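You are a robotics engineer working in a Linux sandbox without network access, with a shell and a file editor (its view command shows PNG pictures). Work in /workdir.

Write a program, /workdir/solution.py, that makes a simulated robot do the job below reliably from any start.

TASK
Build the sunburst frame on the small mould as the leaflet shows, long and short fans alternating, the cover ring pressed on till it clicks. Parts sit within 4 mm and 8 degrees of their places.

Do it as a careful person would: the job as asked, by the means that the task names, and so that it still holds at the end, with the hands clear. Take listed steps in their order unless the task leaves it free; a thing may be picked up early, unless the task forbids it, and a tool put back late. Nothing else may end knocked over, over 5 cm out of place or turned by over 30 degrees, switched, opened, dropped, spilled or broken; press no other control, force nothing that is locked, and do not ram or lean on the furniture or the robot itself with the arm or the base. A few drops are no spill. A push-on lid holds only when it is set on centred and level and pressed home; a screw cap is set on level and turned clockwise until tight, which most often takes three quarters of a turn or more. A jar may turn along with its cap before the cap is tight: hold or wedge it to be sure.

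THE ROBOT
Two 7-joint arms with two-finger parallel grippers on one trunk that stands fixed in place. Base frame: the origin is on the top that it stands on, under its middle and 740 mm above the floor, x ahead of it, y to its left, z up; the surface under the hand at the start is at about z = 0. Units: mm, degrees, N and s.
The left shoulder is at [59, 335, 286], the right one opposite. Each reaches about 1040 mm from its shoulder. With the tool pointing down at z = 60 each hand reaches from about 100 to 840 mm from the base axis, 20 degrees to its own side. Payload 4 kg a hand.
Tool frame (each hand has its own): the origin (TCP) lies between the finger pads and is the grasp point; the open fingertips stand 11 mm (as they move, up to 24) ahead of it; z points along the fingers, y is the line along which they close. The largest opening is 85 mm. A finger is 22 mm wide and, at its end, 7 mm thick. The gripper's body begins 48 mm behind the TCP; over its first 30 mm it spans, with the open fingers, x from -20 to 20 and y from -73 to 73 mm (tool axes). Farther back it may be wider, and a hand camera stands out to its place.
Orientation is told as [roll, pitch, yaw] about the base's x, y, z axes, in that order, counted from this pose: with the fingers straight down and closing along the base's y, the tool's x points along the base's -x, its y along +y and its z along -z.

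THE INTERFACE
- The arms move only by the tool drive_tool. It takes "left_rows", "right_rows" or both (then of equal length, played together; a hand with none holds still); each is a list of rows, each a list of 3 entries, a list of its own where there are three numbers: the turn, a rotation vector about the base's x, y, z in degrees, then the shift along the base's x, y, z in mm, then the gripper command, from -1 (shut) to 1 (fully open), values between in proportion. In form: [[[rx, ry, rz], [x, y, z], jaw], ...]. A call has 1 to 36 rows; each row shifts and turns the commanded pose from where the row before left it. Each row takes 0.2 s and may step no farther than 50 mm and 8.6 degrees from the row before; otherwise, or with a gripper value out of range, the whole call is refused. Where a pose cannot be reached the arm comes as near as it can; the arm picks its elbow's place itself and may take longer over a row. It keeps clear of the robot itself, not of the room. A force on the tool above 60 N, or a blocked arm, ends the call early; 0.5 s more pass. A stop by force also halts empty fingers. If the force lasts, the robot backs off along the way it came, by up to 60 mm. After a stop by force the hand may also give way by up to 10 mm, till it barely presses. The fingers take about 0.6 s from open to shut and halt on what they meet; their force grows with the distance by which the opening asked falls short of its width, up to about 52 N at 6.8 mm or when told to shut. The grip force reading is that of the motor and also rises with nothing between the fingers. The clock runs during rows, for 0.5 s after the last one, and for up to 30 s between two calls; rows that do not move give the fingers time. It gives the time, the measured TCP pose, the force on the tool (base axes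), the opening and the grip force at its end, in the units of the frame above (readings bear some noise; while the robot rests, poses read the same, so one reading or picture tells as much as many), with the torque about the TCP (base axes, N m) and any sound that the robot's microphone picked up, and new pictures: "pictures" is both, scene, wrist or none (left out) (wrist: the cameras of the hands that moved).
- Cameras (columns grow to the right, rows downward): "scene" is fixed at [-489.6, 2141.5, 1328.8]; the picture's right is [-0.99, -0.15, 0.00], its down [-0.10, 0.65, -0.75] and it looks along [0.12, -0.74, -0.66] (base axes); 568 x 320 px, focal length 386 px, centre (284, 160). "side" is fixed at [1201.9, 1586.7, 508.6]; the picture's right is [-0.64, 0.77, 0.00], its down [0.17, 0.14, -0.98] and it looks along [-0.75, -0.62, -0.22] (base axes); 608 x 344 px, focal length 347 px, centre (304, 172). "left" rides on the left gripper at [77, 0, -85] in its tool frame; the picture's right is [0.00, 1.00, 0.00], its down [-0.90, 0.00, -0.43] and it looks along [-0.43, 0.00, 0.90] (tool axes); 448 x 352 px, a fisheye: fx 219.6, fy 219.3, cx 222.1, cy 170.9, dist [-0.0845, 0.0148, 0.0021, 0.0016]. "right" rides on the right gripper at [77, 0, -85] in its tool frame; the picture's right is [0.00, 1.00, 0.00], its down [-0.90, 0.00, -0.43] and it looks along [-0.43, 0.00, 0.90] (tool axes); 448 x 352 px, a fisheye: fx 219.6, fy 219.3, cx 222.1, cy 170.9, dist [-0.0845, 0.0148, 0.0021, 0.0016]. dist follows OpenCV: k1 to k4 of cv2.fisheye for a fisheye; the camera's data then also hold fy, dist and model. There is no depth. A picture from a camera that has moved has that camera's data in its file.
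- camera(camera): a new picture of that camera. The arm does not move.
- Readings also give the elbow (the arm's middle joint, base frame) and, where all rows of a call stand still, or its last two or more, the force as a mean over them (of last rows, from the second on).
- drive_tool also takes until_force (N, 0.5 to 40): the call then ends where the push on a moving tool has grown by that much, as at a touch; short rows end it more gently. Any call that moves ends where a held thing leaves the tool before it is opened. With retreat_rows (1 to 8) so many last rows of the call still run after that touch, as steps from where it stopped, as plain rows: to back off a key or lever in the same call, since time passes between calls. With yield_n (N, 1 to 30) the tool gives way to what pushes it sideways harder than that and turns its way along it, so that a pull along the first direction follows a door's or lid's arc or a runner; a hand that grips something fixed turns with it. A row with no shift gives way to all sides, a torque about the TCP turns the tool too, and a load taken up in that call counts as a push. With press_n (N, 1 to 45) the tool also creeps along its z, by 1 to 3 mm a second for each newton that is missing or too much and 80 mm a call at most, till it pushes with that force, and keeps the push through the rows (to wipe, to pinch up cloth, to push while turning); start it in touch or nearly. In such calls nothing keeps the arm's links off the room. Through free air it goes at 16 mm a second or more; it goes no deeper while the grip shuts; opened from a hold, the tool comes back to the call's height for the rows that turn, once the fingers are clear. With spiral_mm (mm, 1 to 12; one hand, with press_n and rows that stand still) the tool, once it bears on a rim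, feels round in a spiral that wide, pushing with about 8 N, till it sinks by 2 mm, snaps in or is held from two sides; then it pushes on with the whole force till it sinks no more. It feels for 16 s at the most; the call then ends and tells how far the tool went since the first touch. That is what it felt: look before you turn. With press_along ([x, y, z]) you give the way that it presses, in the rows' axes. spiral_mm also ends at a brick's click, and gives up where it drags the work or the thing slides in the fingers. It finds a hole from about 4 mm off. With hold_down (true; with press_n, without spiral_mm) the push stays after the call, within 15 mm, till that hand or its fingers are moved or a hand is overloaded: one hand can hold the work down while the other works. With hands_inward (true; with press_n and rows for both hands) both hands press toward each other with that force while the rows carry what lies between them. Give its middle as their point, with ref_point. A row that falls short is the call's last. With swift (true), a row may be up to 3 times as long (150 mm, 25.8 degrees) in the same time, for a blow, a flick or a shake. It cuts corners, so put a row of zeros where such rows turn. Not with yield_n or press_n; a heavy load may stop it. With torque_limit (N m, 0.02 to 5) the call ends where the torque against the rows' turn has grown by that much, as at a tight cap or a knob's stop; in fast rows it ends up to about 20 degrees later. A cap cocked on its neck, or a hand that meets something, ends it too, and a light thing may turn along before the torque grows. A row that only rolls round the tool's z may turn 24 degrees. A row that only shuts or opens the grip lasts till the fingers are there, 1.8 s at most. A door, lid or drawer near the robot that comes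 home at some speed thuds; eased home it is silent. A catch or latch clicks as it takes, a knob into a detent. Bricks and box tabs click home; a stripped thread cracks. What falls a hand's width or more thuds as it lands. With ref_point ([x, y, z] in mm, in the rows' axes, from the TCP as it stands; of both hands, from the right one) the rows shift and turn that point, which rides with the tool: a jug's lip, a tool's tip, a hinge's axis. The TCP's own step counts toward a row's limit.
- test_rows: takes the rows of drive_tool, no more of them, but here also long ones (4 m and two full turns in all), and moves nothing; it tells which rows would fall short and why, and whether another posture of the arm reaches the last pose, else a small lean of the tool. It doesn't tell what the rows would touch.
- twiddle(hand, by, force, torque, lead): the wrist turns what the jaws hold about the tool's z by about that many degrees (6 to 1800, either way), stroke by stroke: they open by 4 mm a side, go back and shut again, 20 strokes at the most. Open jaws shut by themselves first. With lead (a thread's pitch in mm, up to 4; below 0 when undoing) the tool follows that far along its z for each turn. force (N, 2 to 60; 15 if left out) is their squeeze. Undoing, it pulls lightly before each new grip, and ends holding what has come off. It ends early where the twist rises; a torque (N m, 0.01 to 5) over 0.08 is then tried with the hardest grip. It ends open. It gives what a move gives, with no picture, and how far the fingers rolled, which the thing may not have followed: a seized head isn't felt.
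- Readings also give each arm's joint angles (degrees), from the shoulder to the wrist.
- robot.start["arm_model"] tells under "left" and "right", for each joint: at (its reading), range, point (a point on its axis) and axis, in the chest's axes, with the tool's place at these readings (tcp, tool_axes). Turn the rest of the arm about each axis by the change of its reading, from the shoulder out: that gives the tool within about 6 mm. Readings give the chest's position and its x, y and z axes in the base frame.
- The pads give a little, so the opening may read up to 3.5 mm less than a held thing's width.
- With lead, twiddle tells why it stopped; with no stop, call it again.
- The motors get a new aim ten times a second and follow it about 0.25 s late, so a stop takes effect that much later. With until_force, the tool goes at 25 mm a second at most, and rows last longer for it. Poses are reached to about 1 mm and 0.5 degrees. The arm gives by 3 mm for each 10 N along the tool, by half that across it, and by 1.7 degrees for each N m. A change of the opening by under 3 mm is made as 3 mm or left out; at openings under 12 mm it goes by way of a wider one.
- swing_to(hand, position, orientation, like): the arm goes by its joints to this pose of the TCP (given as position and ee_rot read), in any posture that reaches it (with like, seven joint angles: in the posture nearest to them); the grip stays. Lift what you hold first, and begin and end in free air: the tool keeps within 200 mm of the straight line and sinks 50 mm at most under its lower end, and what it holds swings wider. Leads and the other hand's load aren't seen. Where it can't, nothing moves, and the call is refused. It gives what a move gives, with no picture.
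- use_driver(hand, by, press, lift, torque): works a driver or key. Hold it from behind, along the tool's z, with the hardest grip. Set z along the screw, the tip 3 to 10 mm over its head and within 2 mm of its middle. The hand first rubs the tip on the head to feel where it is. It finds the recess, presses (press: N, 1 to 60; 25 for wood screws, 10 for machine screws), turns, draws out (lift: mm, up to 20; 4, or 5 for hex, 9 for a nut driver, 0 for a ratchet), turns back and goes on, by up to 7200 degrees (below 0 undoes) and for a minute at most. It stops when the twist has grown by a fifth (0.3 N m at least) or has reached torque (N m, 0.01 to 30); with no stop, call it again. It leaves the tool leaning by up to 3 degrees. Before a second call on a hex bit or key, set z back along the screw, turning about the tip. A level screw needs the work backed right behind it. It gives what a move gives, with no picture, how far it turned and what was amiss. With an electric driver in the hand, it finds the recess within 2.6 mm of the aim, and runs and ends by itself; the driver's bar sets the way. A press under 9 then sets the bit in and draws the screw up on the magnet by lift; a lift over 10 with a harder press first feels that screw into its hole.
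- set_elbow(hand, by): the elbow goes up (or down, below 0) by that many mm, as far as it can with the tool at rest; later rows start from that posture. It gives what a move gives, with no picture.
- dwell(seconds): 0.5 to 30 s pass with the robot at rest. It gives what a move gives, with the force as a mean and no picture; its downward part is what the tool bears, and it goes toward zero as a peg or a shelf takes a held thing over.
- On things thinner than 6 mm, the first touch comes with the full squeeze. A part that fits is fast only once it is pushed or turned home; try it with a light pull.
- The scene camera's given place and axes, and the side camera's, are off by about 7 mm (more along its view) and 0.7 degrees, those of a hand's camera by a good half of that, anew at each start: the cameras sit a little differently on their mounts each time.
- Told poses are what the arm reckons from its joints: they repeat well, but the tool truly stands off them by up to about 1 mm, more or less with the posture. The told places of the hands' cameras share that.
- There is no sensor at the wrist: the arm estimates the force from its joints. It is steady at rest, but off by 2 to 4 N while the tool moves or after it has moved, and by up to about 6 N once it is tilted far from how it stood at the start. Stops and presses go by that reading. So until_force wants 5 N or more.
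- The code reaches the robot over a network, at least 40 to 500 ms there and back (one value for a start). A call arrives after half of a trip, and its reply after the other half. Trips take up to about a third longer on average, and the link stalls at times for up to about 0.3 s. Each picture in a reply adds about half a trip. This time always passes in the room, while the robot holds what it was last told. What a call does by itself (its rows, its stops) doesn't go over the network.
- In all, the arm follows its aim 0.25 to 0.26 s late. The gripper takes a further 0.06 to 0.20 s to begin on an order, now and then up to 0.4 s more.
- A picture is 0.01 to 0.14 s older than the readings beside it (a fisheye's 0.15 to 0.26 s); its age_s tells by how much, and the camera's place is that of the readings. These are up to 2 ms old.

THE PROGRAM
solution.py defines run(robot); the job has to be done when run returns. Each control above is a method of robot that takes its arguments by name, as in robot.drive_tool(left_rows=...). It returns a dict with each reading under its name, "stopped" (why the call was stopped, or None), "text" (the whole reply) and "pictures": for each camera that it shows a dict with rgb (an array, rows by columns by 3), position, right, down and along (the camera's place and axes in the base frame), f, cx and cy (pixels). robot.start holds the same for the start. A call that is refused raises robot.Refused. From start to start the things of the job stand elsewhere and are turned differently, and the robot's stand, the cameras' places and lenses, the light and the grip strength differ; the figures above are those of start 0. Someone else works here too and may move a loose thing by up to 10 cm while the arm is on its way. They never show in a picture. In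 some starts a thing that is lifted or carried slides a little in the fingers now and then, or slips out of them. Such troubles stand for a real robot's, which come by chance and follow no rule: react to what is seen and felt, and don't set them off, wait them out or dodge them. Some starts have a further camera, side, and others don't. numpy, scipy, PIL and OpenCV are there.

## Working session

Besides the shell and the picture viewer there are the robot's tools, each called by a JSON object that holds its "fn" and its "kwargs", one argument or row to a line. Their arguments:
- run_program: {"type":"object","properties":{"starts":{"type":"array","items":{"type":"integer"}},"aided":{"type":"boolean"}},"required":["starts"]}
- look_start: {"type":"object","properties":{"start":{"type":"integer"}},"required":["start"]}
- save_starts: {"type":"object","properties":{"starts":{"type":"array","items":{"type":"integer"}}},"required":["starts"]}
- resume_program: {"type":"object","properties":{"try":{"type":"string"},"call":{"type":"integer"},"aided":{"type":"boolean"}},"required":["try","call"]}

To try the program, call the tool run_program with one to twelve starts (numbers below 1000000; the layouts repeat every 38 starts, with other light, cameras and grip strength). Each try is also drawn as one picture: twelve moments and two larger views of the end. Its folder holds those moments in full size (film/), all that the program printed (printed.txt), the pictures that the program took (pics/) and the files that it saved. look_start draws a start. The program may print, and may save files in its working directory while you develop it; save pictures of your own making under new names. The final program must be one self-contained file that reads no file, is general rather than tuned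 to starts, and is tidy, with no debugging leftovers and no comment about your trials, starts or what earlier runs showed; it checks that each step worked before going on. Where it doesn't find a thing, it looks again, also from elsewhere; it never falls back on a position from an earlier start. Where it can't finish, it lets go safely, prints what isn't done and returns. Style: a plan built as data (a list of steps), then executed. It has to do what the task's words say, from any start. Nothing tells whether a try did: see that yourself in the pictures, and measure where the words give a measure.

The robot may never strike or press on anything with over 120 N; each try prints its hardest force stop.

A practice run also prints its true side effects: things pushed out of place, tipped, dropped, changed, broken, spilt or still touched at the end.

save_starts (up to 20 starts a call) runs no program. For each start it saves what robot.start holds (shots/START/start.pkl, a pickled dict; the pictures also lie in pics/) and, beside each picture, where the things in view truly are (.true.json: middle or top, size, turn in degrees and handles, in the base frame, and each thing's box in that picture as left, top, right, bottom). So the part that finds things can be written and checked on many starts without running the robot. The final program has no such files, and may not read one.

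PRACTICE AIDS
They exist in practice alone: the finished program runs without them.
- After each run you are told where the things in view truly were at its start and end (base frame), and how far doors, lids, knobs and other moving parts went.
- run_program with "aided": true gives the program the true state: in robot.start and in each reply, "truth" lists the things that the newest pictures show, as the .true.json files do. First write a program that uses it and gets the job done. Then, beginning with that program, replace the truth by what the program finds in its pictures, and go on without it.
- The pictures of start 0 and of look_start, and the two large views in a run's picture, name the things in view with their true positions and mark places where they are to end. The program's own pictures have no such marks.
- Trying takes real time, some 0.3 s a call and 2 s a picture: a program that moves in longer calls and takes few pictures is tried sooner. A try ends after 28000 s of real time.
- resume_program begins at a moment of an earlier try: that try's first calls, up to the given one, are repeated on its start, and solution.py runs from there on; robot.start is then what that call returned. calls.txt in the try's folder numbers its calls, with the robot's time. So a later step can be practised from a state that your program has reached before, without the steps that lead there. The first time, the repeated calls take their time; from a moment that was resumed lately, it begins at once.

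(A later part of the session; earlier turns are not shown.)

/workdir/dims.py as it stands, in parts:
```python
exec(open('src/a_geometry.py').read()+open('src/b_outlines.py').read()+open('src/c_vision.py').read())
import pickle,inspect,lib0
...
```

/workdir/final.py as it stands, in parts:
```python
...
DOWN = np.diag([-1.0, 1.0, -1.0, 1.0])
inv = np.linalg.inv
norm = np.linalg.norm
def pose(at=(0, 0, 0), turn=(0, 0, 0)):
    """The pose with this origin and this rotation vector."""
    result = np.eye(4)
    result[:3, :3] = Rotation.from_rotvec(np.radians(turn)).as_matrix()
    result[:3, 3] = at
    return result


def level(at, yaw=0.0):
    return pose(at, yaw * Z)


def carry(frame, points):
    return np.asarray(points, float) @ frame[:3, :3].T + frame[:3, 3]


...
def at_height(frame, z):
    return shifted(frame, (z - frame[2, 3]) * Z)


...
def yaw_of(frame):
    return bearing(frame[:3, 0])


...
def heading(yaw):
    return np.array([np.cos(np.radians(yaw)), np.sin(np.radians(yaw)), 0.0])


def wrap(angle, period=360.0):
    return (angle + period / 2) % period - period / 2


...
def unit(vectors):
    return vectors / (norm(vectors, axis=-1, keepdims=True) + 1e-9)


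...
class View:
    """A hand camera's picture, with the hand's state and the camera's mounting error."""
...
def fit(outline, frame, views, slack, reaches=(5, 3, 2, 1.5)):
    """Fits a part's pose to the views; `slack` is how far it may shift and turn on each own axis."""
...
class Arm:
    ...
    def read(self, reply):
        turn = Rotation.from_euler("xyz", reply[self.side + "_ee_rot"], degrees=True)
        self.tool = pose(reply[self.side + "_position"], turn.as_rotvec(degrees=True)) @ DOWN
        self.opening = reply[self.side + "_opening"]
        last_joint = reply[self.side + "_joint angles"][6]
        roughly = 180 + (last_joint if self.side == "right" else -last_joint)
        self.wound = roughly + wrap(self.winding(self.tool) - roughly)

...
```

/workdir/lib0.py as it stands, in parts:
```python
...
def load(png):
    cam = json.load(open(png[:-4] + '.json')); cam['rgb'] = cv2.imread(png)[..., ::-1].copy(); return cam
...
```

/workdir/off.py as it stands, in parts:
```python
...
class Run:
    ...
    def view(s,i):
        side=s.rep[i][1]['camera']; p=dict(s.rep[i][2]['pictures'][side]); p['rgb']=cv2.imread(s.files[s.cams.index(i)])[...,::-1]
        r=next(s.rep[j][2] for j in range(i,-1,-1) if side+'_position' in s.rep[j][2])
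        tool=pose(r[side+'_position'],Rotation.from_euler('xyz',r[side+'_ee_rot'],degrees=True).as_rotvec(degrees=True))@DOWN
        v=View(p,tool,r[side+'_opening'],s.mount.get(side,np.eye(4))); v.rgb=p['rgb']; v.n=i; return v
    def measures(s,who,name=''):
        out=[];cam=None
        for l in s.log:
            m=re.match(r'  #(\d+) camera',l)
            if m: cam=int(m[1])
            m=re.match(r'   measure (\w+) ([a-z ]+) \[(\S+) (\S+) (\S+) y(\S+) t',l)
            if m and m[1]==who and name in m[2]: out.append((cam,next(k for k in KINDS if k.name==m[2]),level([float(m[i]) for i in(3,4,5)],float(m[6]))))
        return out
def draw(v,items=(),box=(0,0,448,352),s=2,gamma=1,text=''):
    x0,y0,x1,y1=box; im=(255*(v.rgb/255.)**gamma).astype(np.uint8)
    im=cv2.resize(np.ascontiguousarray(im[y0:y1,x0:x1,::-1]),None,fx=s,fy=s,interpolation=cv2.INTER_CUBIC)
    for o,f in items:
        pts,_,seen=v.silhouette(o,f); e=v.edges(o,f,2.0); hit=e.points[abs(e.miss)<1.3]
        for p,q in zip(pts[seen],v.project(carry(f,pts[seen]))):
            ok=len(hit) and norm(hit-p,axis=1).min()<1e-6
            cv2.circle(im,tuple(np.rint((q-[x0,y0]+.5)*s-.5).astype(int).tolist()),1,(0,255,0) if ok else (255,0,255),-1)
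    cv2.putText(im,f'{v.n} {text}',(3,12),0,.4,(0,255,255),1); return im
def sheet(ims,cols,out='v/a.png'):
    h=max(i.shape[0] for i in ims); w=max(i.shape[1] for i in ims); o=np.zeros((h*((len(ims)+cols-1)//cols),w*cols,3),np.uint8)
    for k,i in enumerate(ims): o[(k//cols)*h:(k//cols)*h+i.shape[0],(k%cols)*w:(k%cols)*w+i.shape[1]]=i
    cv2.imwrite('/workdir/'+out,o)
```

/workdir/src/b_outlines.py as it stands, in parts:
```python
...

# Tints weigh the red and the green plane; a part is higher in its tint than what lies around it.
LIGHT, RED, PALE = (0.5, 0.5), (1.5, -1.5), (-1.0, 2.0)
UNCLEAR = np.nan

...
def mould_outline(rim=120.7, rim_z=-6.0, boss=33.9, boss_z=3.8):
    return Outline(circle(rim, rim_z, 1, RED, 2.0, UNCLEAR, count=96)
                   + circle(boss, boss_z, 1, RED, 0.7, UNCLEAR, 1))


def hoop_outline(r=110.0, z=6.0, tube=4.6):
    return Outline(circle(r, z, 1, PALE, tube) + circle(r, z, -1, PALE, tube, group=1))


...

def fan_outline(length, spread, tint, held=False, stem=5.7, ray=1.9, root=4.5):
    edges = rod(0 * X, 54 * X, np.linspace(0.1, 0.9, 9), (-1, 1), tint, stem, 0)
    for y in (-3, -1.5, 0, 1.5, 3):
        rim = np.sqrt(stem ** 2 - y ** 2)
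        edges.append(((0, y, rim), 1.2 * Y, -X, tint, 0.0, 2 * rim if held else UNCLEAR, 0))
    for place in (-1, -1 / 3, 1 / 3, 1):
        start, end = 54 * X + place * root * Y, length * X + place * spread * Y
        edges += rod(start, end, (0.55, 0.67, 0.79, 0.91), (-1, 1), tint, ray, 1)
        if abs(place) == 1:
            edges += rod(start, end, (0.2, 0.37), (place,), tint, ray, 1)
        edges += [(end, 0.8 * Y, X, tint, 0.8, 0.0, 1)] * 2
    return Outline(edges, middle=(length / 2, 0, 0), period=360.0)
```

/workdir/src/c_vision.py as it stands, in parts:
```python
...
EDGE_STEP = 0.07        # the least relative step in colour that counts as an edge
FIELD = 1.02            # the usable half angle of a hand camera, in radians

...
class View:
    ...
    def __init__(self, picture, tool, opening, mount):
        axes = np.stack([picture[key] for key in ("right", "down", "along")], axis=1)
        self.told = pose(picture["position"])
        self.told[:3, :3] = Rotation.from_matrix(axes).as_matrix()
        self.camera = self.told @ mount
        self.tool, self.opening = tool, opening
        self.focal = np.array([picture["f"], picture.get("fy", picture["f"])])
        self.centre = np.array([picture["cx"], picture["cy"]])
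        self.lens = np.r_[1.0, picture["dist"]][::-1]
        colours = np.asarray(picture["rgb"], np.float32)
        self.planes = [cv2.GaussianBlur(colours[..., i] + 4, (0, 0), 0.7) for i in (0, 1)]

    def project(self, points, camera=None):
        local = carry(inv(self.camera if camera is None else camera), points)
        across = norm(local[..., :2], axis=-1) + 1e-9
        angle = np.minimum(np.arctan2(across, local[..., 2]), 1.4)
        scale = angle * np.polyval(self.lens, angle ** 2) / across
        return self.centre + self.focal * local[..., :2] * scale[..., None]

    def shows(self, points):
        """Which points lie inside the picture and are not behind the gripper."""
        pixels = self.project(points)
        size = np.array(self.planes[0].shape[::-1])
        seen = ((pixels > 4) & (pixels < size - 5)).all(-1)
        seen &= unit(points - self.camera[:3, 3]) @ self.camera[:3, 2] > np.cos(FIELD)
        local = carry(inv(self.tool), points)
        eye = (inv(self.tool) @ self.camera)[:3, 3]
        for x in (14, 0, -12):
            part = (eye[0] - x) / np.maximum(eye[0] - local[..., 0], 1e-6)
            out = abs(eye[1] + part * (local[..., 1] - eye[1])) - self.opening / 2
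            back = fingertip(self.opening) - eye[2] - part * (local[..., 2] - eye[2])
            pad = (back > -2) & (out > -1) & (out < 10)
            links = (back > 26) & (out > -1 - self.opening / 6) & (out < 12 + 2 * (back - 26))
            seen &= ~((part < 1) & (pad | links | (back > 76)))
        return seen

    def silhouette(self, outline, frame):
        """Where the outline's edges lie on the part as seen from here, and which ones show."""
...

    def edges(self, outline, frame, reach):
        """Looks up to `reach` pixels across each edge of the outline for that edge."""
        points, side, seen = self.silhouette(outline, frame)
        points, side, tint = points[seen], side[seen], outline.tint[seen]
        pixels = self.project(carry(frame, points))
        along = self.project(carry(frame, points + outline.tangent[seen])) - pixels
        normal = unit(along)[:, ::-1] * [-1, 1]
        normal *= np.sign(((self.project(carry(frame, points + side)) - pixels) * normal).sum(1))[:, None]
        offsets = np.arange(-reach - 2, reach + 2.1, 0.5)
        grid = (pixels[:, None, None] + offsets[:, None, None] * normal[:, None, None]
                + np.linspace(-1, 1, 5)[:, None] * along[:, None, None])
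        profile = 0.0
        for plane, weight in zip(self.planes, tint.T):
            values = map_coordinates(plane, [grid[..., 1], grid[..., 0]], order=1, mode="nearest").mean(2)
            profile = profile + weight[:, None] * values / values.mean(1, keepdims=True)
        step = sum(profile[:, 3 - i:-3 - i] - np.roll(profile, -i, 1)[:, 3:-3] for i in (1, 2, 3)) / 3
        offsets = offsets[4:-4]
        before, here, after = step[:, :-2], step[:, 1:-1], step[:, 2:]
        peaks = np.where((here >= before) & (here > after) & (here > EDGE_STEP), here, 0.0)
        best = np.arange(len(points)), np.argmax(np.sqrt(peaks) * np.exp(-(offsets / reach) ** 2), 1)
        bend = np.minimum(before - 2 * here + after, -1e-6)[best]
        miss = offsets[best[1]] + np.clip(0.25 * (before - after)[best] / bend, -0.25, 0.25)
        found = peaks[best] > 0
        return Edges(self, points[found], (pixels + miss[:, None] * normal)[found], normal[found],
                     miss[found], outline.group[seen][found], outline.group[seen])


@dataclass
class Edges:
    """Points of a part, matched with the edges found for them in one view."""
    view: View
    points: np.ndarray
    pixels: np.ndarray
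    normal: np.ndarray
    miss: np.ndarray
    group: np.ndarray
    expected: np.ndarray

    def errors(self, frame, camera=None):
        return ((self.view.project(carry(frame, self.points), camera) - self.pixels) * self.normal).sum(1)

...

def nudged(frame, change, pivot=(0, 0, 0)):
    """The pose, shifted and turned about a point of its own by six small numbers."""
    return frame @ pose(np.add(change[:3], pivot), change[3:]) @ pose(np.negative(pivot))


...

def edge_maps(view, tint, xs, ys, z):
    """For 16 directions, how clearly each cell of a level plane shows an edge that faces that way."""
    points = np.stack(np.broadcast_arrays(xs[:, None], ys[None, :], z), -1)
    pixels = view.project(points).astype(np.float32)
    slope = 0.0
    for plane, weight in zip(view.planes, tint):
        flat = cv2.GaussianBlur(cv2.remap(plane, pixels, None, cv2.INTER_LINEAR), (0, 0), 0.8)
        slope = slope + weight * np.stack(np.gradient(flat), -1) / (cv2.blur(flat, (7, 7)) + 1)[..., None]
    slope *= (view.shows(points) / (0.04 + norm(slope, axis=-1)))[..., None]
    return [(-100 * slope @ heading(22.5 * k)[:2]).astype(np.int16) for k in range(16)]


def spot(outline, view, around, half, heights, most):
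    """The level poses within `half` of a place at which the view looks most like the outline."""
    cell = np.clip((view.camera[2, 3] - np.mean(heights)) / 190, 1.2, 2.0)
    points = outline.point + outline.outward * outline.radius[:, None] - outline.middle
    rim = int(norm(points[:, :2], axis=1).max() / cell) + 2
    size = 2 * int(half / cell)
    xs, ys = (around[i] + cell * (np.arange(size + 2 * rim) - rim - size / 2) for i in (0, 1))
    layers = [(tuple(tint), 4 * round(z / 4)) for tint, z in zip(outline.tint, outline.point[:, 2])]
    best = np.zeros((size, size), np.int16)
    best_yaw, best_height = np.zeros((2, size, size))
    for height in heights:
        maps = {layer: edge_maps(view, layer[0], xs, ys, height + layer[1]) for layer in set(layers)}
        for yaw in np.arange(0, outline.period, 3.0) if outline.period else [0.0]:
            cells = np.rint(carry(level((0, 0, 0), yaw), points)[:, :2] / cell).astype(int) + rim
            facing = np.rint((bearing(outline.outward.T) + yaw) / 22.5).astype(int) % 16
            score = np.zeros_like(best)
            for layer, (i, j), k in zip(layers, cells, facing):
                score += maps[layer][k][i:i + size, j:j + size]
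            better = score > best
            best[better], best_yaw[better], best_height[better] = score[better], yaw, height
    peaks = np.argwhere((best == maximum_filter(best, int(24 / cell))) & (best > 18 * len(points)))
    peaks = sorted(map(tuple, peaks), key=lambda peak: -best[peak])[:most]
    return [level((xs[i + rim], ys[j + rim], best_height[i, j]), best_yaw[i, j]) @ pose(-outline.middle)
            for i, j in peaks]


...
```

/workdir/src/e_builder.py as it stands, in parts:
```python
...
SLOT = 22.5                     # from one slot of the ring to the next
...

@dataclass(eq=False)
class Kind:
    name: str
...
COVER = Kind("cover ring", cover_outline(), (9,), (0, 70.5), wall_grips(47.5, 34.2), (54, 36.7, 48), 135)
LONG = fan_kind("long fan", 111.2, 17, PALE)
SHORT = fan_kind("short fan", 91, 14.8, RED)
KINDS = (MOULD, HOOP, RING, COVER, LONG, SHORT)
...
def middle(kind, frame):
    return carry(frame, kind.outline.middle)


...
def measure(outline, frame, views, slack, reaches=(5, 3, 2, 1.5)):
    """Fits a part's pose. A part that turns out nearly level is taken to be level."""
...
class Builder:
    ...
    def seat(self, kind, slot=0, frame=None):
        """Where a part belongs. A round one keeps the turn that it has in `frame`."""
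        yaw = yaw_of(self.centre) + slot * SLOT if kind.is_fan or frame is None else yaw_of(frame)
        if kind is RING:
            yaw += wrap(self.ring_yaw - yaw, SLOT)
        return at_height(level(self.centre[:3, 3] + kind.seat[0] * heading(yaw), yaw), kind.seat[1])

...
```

```bash
cd /workdir && python3 - <<'E'
p='src/b_outlines.py'; s=open(p).read()
s=s.replace('''# Tints weigh the red and the green plane; a part is higher in its tint than what lies around it.
LIGHT, RED, PALE = (0.5, 0.5), (1.5, -1.5), (-1.0, 2.0)
''','''# A tint is two ways of weighing red, green and blue. A part is higher than what lies around it in
# at least one of them: in brightness where it is lit, and in hue where it lies in a shadow.
CREAM = ((-0.5, 2.0, -0.5), (-2.5, 2.5, 0.0))
STRAW = ((0.5, 1.25, -1.0), (1.5, 1.5, -3.0))
RED = ((1.75, -0.75, -0.75), (2.2, -0.9, -1.3))
BROWN = ((1.75, -0.6, -1.15), (1.5, -1.5, 0.0))
WOOD = ((1.0, 0.25, -0.25), (2.0, -0.5, -0.5))
''')
s=s.replace("rim_z, 1, RED","rim_z, 1, BROWN").replace("boss_z, 1, RED","boss_z, 1, BROWN").replace("1, PALE, tube","1, STRAW, tube").replace("PALE","CREAM").replace("LIGHT","WOOD")
s=s.replace("def fan_outline(length, spread, tint, held","def fan_outline(length, spread, stem_tint, tint, held").replace("(-1, 1), tint, stem, 0)","(-1, 1), stem_tint, stem, 0)").replace("-X, tint, 0.0, 2","-X, stem_tint, 0.0, 2")
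open(p,'w').write(s)
p='src/e_builder.py'; s=open(p).read()
s=s.replace("17, PALE)","17, CREAM, STRAW)").replace("14.8, RED)","14.8, RED, RED)")
open(p,'w').write(s)
p='src/c_vision.py'; s=open(p).read()
s=s.replace('''        colours = np.asarray(picture["rgb"], np.float32)
        self.planes = [cv2.GaussianBlur(colours[..., i] + 4, (0, 0), 0.7) for i in (0, 1)]
''','''        self.colours = cv2.GaussianBlur(np.asarray(picture["rgb"], np.float32) + 2, (0, 0), 0.7)
''').replace("self.planes[0].shape[::-1]","self.colours.shape[1::-1]")
a=s.index('    def edges(self'); b=s.index('@dataclass\nclass Edges')
s=s[:a]+'''    def edges(self, outline, frame, reach):
        """Looks up to `reach` pixels across each edge of the outline for that edge."""
        points, side, seen = self.silhouette(outline, frame)
        index, points, side = np.flatnonzero(seen), points[seen], side[seen]
        pixels = self.project(carry(frame, points))
        along = self.project(carry(frame, points + outline.tangent[seen])) - pixels
        normal = unit(along)[:, ::-1] * [-1, 1]
        scale = ((self.project(carry(frame, points + side)) - pixels) * normal).sum(1)
        normal *= np.sign(scale)[:, None]
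        offsets = np.arange(-reach - 2, reach + 2.1, 0.5)
        grid = (pixels[:, None, None] + offsets[:, None, None] * normal[:, None, None]
                + np.linspace(-1, 1, 5)[:, None] * along[:, None, None])
        values = np.stack([map_coordinates(self.colours[..., i], [grid[..., 1], grid[..., 0]], order=1,
                                           mode="nearest").mean(2) for i in range(3)], 1)
        usual = values.mean(2, keepdims=True)
        profile = outline.tint[seen] @ (values / usual) / (1 + DARK / usual.mean(1, keepdims=True))
        step = sum(np.roll(profile, i, 2) - np.roll(profile, -i, 2) for i in (1, 2, 3))[..., 3:-3] / 3
        before, here, after, offsets = step[..., :-2], step[..., 1:-1], step[..., 2:], offsets[4:-4]
        peaks = np.where((here >= before) & (here > after) & (here > EDGE_STEP), here, 0.0)
        exact = offsets + np.clip(0.25 * (before - after) / np.minimum(before - 2 * here + after, -1e-6), -0.25, 0.25)
        weights = np.sqrt(np.minimum(peaks, 0.3)) * np.exp(-(offsets / reach) ** 2)
        best = (np.arange(len(index)),
                *np.divmod(np.argmax(weights.reshape(-1, 2 * len(offsets)), 1), len(offsets)))
        miss, found = exact[best], peaks[best] > 0
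        close = found & (abs(miss) < np.maximum(1.2, abs(scale)))
        return Edges(self, points[found], (pixels + miss[:, None] * normal)[found], normal[found], index, index[close])


@dataclass
class Edges:
    """Points of a part, matched with the edges found for them in one view."""
    view: View
    points: np.ndarray
    pixels: np.ndarray
    normal: np.ndarray
    expected: np.ndarray    # the pieces of the outline that should show
    borne_out: np.ndarray   # those that do, at their places

    def errors(self, frame, camera=None):
        return ((self.view.project(carry(frame, self.points), camera) - self.pixels) * self.normal).sum(1)


def support(outline, frame, view):
    """The share of the outline's visible edges that the view bears out, for its worst group."""
    edges = view.edges(outline, frame, 2.0)
    if len(edges.expected) < 0.2 * len(outline.point):
        return 0.0
    expected, hits = outline.group[edges.expected], outline.group[edges.borne_out]
    return min(((hits == group).sum() + 1) / ((expected == group).sum() + 2) for group in set(expected))


'''+s[s.index('def nudged'):]
s=s.replace("FIELD = 1.02 ","DARK = 8.0              # steps count for less where the picture is about this dark\nFIELD = 1.02 ")
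a=s.index('def edge_maps'); b=s.index('def spot')
s=s[:a]+'''def edge_maps(view, tint, xs, ys, z):
    """For 16 directions, how clearly each cell of a level plane shows an edge that faces that way."""
    points = np.stack(np.broadcast_arrays(xs[:, None], ys[None, :], z), -1)
    flat = cv2.remap(view.colours, view.project(points).astype(np.float32), None, cv2.INTER_LINEAR)
    flat = cv2.GaussianBlur(flat, (0, 0), 0.8)
    slopes = np.stack(np.gradient(flat, axis=(0, 1)), -2) / (cv2.blur(flat, (7, 7)) + 2)[:, :, None]
    slope = 0.0
    for weights in np.reshape(tint, (2, 3)):
        tinted = slopes @ weights
        slope = slope + tinted / (0.04 + norm(tinted, axis=-1, keepdims=True))
    slope *= view.shows(points)[..., None]
    return [(-50 * slope @ heading(22.5 * k)[:2]).astype(np.int16) for k in range(16)]


'''+s[b:]
s=s.replace("(tuple(tint), 4 * round","(tuple(tint.flat), 4 * round")
open(p,'w').write(s)
p='off.py'; s=open(p).read()
s=s.replace("hit=e.points[abs(e.miss)<1.3]","").replace("for p,q in zip(pts[seen],v.project(carry(f,pts[seen]))):","for i,q in zip(e.expected,v.project(carry(f,pts[seen]))):").replace("ok=len(hit) and norm(hit-p,axis=1).min()<1e-6","ok=i in e.borne_out")
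open(p,'w').write(s)
E
cat > ev2.py <<'E'
from off import *
from collections import defaultdict
D=defaultdict(list); rng=np.random.default_rng(0)
def q(x): return np.percentile(x,[0,5,50,95,100]).round(2)
RUNS=eval(sys.argv[1]) if len(sys.argv)>1 else [(9,1),(11,0),(11,4),(11,7),(11,28)]
for r in [Run(*a) for a in RUNS]:
    T={n:f for n,k,f in r.measures('track')}
    S=r.measures('sits','fan')+r.measures('check','fan'); seen=[]
    for n,k,f in S:
        if n not in T: continue
        ring=T[n]; a=yaw_of(ring)+SLOT*round(wrap(yaw_of(f)-yaw_of(ring))/SLOT)
        if any(abs(wrap(a-b))<8 for _,b in seen): continue
        seen.append((k,a)); v=r.view(n); seat=lambda a:at_height(level(ring[:3,3]+45.3*heading(a),a),68)
        for k2,b in seen:
            off=abs(wrap(b-a))
            if off>95: continue
            h=measure(k2.outline,seat(b),[v],(3,1,1.5,1,1,1.5)); e=middle(k2,inv(seat(b))@h)-k2.outline.middle; tag=k2.name+(' own' if off<5 else ' side')
            D[tag+' sup'].append(support(k2.outline,h,v)); D[tag+' dx'].append(e[0]); D[tag+' dy'].append(e[1]); D[tag+' dz'].append(e[2])
        for b in (a+22.5,a+45,a-22.5,a):
            for k2 in (LONG,SHORT):
                if not any(abs(wrap(b-c))<8 and k3 is k2 for k3,c in seen) and not(b==a and k2 is k):
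                    D[k2.name+' neg'].append(support(k2.outline,measure(k2.outline,seat(b),[v],(3,1,1.5,1,1,1.5)),v))
    for n,k,f in r.measures('put'):
        v=r.view(n); o=k.in_hand or k.outline; g=measure(o,f,[v],(2,.1,1,0,2,.1) if k.is_fan else (2,2,1,2,2,2)); D[k.name+' held'].append(support(o,g,v))
    for n,k,f in r.measures('find'):
        if abs(f[2,3]-k.rests[0])<1.5: v=r.view(n); D[k.name+' find'].append(support(k.outline,measure(k.outline,f,[v],(3,3,1,1,1,3)),v))
    for n,k,f in r.measures('track')[::3]: v=r.view(n); D[k.name+' track'].append(support(k.outline,measure(k.outline,f,[v],(3,3,0,0,0,2)),v))
for k in sorted(D): print(k,len(D[k]),q(D[k]))
E
python3 ev2.py
```

```text
hoop find 6 [0.8  0.81 0.91 0.98 0.98]
hoop held 5 [0.58 0.58 0.63 0.73 0.74]
long fan find 51 [0.3  0.86 0.95 0.96 0.96]
long fan held 49 [0.2  0.46 0.82 0.91 0.92]
long fan neg 117 [0.02 0.04 0.14 0.45 0.6 ]
long fan own dx 33 [-1.95 -1.39 -0.42  1.87  2.38]
long fan own dy 33 [-0.82 -0.78 -0.01  0.54  0.84]
long fan own dz 33 [-0.86 -0.38  0.15  1.08  1.55]
long fan own sup 33 [0.6  0.69 0.85 0.95 0.95]
long fan side dx 97 [-1.79 -1.1   0.44  2.34  3.27]
long fan side dy 97 [-2.21 -0.97  0.03  0.76  1.59]
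long fan side dz 97 [-0.95 -0.65  0.01  0.7   1.07]
long fan side sup 97 [0.55 0.64 0.9  0.95 0.95]
mould track 5 [0.45 0.54 0.9  0.96 0.97]
short fan find 12 [0.08 0.52 0.95 0.95 0.96]
short fan held 10 [0.59 0.59 0.75 0.86 0.88]
short fan neg 161 [0.02 0.02 0.05 0.4  0.52]
short fan own dx 10 [-1.6  -0.94  0.48  1.4   1.67]
short fan own dy 10 [-1.76 -1.24 -0.02  0.52  0.65]
short fan own dz 10 [-0.56 -0.53  0.04  0.63  0.68]
short fan own sup 10 [0.35 0.42 0.75 0.8  0.8 ]
short fan side dx 17 [-1.35 -0.31  0.21  1.12  1.24]
short fan side dy 17 [-0.99 -0.77  0.1   1.71  1.72]
short fan side dz 17 [-0.33 -0.29  0.22  0.81  0.92]
short fan side sup 17 [0.65 0.65 0.85 0.94 0.95]
slotted ring find 8 [0.91 0.92 0.95 0.96 0.97]
slotted ring held 5 [0.76 0.77 0.79 0.87 0.87]
slotted ring track 37 [0.78 0.81 0.9  0.98 0.98]
```

```bash
cd /workdir && python3 - <<'E'
src=open('ev2.py').read().replace("D[k2.name+' neg'].append(support(k2.outline,measure(k2.outline,seat(b),[v],(3,1,1.5,1,1,1.5)),v))","h=measure(k2.outline,seat(b),[v],(3,1,1.5,1,1,1.5)); NEG.append((support(k2.outline,h,v),v,k2,h))").replace("D[tag+' sup']","POS.append((support(k2.outline,h,v),v,k2,h)); D[tag+' sup']").replace("for k in sorted(D): print","if 0: print")
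NEG=[];POS=[]
exec(src)
ims=[]
for L_ in (sorted([x for x in NEG if x[2] is LONG],key=lambda x:-x[0])[:5],sorted([x for x in NEG if x[2] is SHORT],key=lambda x:-x[0])[:5],sorted(POS,key=lambda x:x[0])[:5]):
    for s,v,k,h in L_:
        c=v.project(middle(k,h)).astype(int); x0,y0=max(0,c[0]-70),max(0,c[1]-70); ims.append(draw(v,[(k.outline,h)],(x0,y0,x0+140,y0+140),2.5,.7,f'{k.name} {s:.2f}'))
sheet(ims,5)
E
```

```text
(no output)
```

View /workdir/v/a.png

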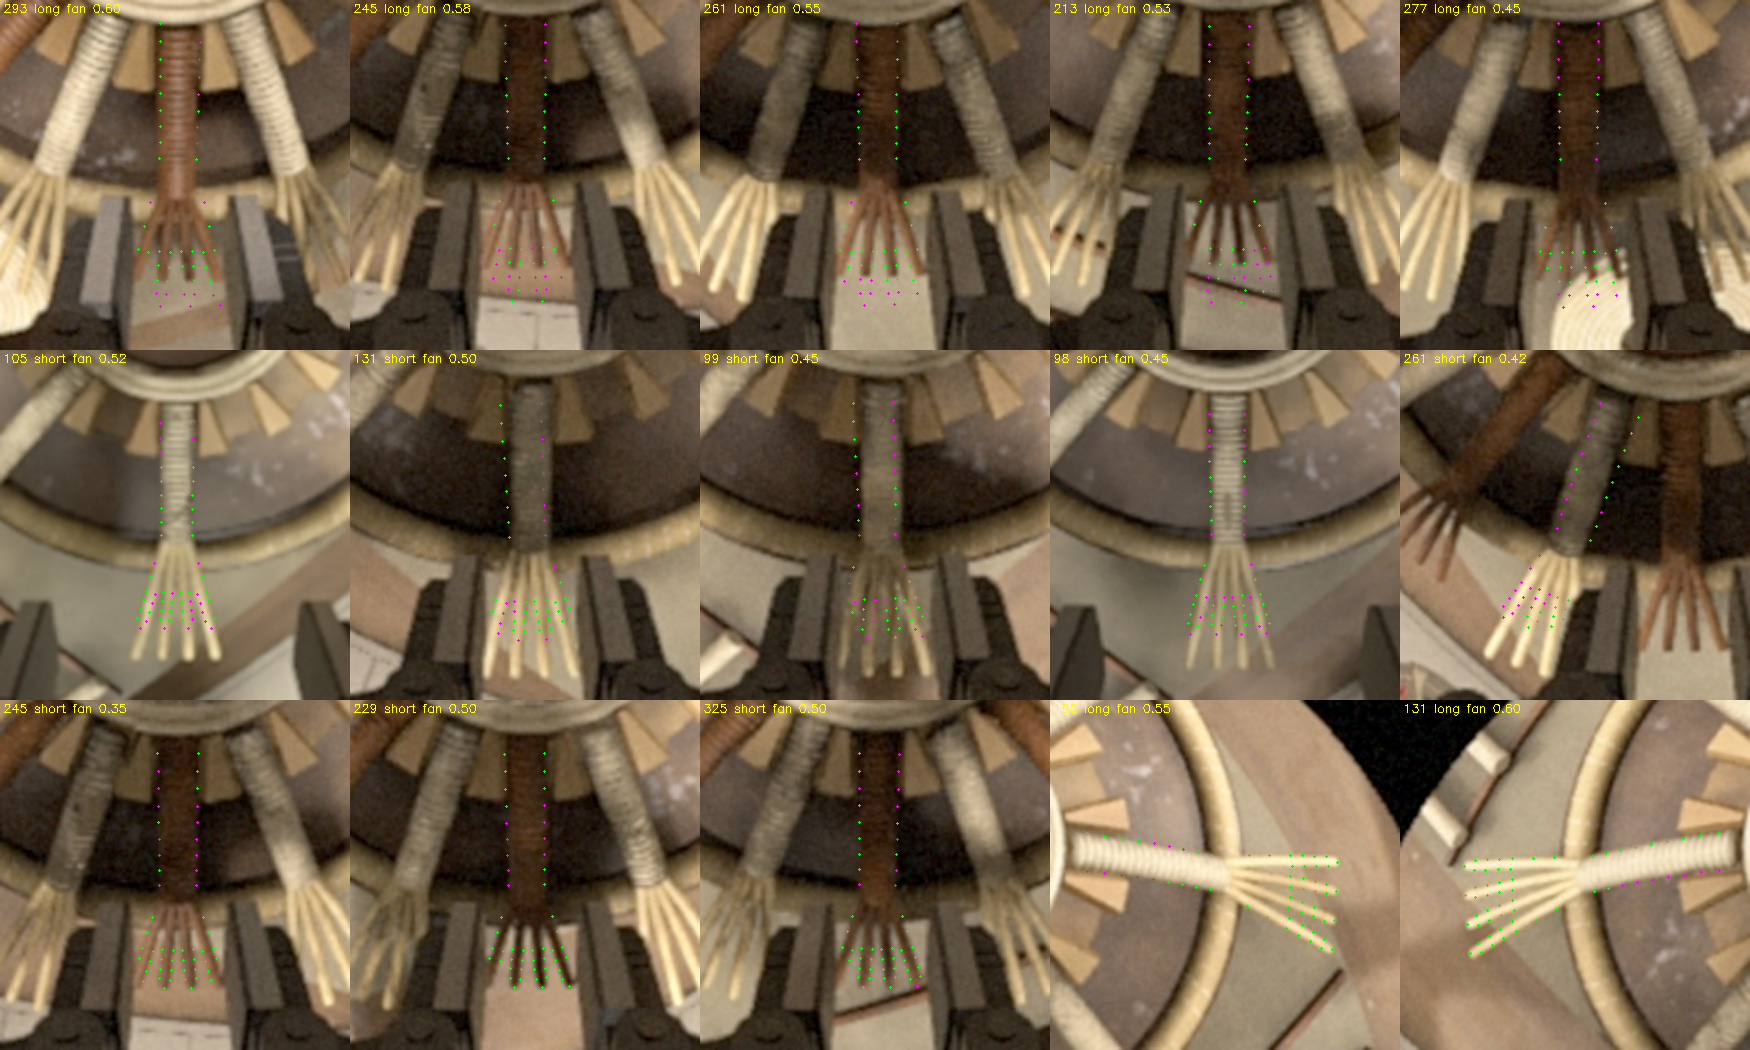

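```bash
cd /workdir && grep -h "held thing" runs/011_*/log.txt runs/009*/log.txt | head; grep -h "measure put" runs/011_*/log.txt | awk '{print}' | grep -o "d \[.*" | sort | awk 'NR%6==0' | head -12; python3 - <<'E'
from off import *
import json
from collections import defaultdict
D=defaultdict(list)
def red(v,f):
    p=carry(f,[(x,0,3) for x in np.linspace(8,48,9)]); p=p[v.shows(p)]
    if len(p)<4: return None
    q=np.rint(v.project(p)).astype(int); c=v.colours[q[:,1],q[:,0]].sum(0); return c[0]/c[1],c[1]/c[2]
for s in range(38):
    st=pickle.load(open(f'shots/{s}/start.pkl','rb')); th=json.load(open(f'shots/{s}/pics/000_left.true.json'))['things']
    v=View(st['pictures']['left'],pose(st['left_position'])@DOWN,85,np.eye(4))
    for t in th:
        if 'fan' in t['name']:
            k=LONG if 'long' in t['name'] else SHORT; f=level(t['centre'],t['yaw'])@pose(-k.outline.middle); f=fit(k.outline,f,[v],(6,6,0,0,0,1),(6,3,2))
            if support(k.outline,f,v)>.5 and red(v,f): D[k.name+' far'].append(red(v,f))
for r in [Run(*a) for a in [(9,1),(11,0),(11,4),(11,7),(11,28)]]:
    for who in('find','put','sits','check'):
        for n,k,f in r.measures(who,'fan'):
            v=r.view(n)
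            if red(v,f) and support(k.outline,f,v)>.4: D[k.name+' '+who].append(red(v,f))
for k in sorted(D): print(k,len(D[k]),np.percentile(np.array(D[k])[:,0],[0,5,50,95,100]).round(2),np.percentile(np.array(D[k])[:,1],[0,5,50,95,100]).round(2))
r=Run(11,28); print(r.rep[241][2]['text'][-500:]); print(r.rep[243][2]['text'][-300:])
E
```

```text
d [ 0.3 -0.1  0. ] [0.1 0.1 0. ] sup 0.10
d [ 0.5  0.  -0.1] [-0.1 -0.  -0. ] sup 0.10
d [ 0.6 -1.2  0.3] [0.1 0.  0. ] sup 0.33
d [ 1.  0. -0.] [ 0.1  0.2 -0. ] sup 0.20
d [-0.  -0.   0.2] [ 0.2 -0.1  0. ] sup 0.08
d [-0.1 -0.  -0.1] [-0.  -0.2 -0. ] sup 0.10
d [-0.8 -0.   0.2] [ 0.1 -0.1 -0. ] sup 0.44
d [0.4 0.  0.2] [-0.  -0.1 -0. ] sup 0.58
long fan check 7 [1.15 1.17 1.21 1.23 1.23] [1.29 1.33 1.45 1.48 1.48]
long fan far 266 [0.94 1.   1.05 1.11 1.13] [1.   1.07 1.18 1.27 1.3 ]
long fan find 207 [1.04 1.07 1.11 1.17 1.21] [1.18 1.23 1.31 1.44 1.52]
long fan put 40 [1.08 1.09 1.15 1.24 1.25] [1.19 1.2  1.36 1.53 1.58]
long fan sits 27 [1.1  1.1  1.13 1.21 1.21] [1.25 1.27 1.32 1.43 1.43]
short fan check 7 [1.51 1.52 1.84 1.89 1.9 ] [1.43 1.44 2.17 2.27 2.28]
short fan far 97 [1.27 1.33 1.52 1.62 1.64] [1.39 1.46 1.57 1.71 1.8 ]
short fan find 12 [1.61 1.63 1.67 1.69 1.7 ] [1.71 1.73 1.76 1.82 1.83]
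short fan put 10 [1.45 1.52 1.77 1.96 1.98] [1.33 1.43 1.86 1.98 1.99]
short fan sits 2 [1.61 1.61 1.62 1.63 1.63] [1.67 1.68 1.74 1.79 1.8 ]
1.1, -0.9, 0.4]
right_ft_torque: [0.1, -0.18, 0.03]
right_opening: 27.3
right_grasp_force: 0.1
right_joint angles: [75.9, 40.8, -16.0, 76.3, 11.6, 64.3, -135.3]
right_elbow: [132.0, -66.1, 605.0]
right hand out of reach, approached as far as the arm can: row 11 (row 11: the arm would meet the other arm; short by 19.0 mm and 3.0 degrees)
right joints allow a turn about the tool's z of: [70.0, -40.0]
chest position: [0.0, -0.1, 285.8]
chest axes: [[1.0, 0.0, 0.0], [0.0, 1.0, 0.0], [0.0, 0.0, 1.0]]
right hand out of reach, approached as far as the arm can: row 2 (row 2: the arm would meet the other arm; short by 7.0 mm and 0.0 degrees)
right joints allow a turn about the tool's z of: [0.0, -40.0]
chest position: [0.0, -0.1, 285.8]
chest axes: [[1.0, 0.0, 0.0], [0.0, 1.0, 0.0], [0.0, 0.0, 1.0]]
```

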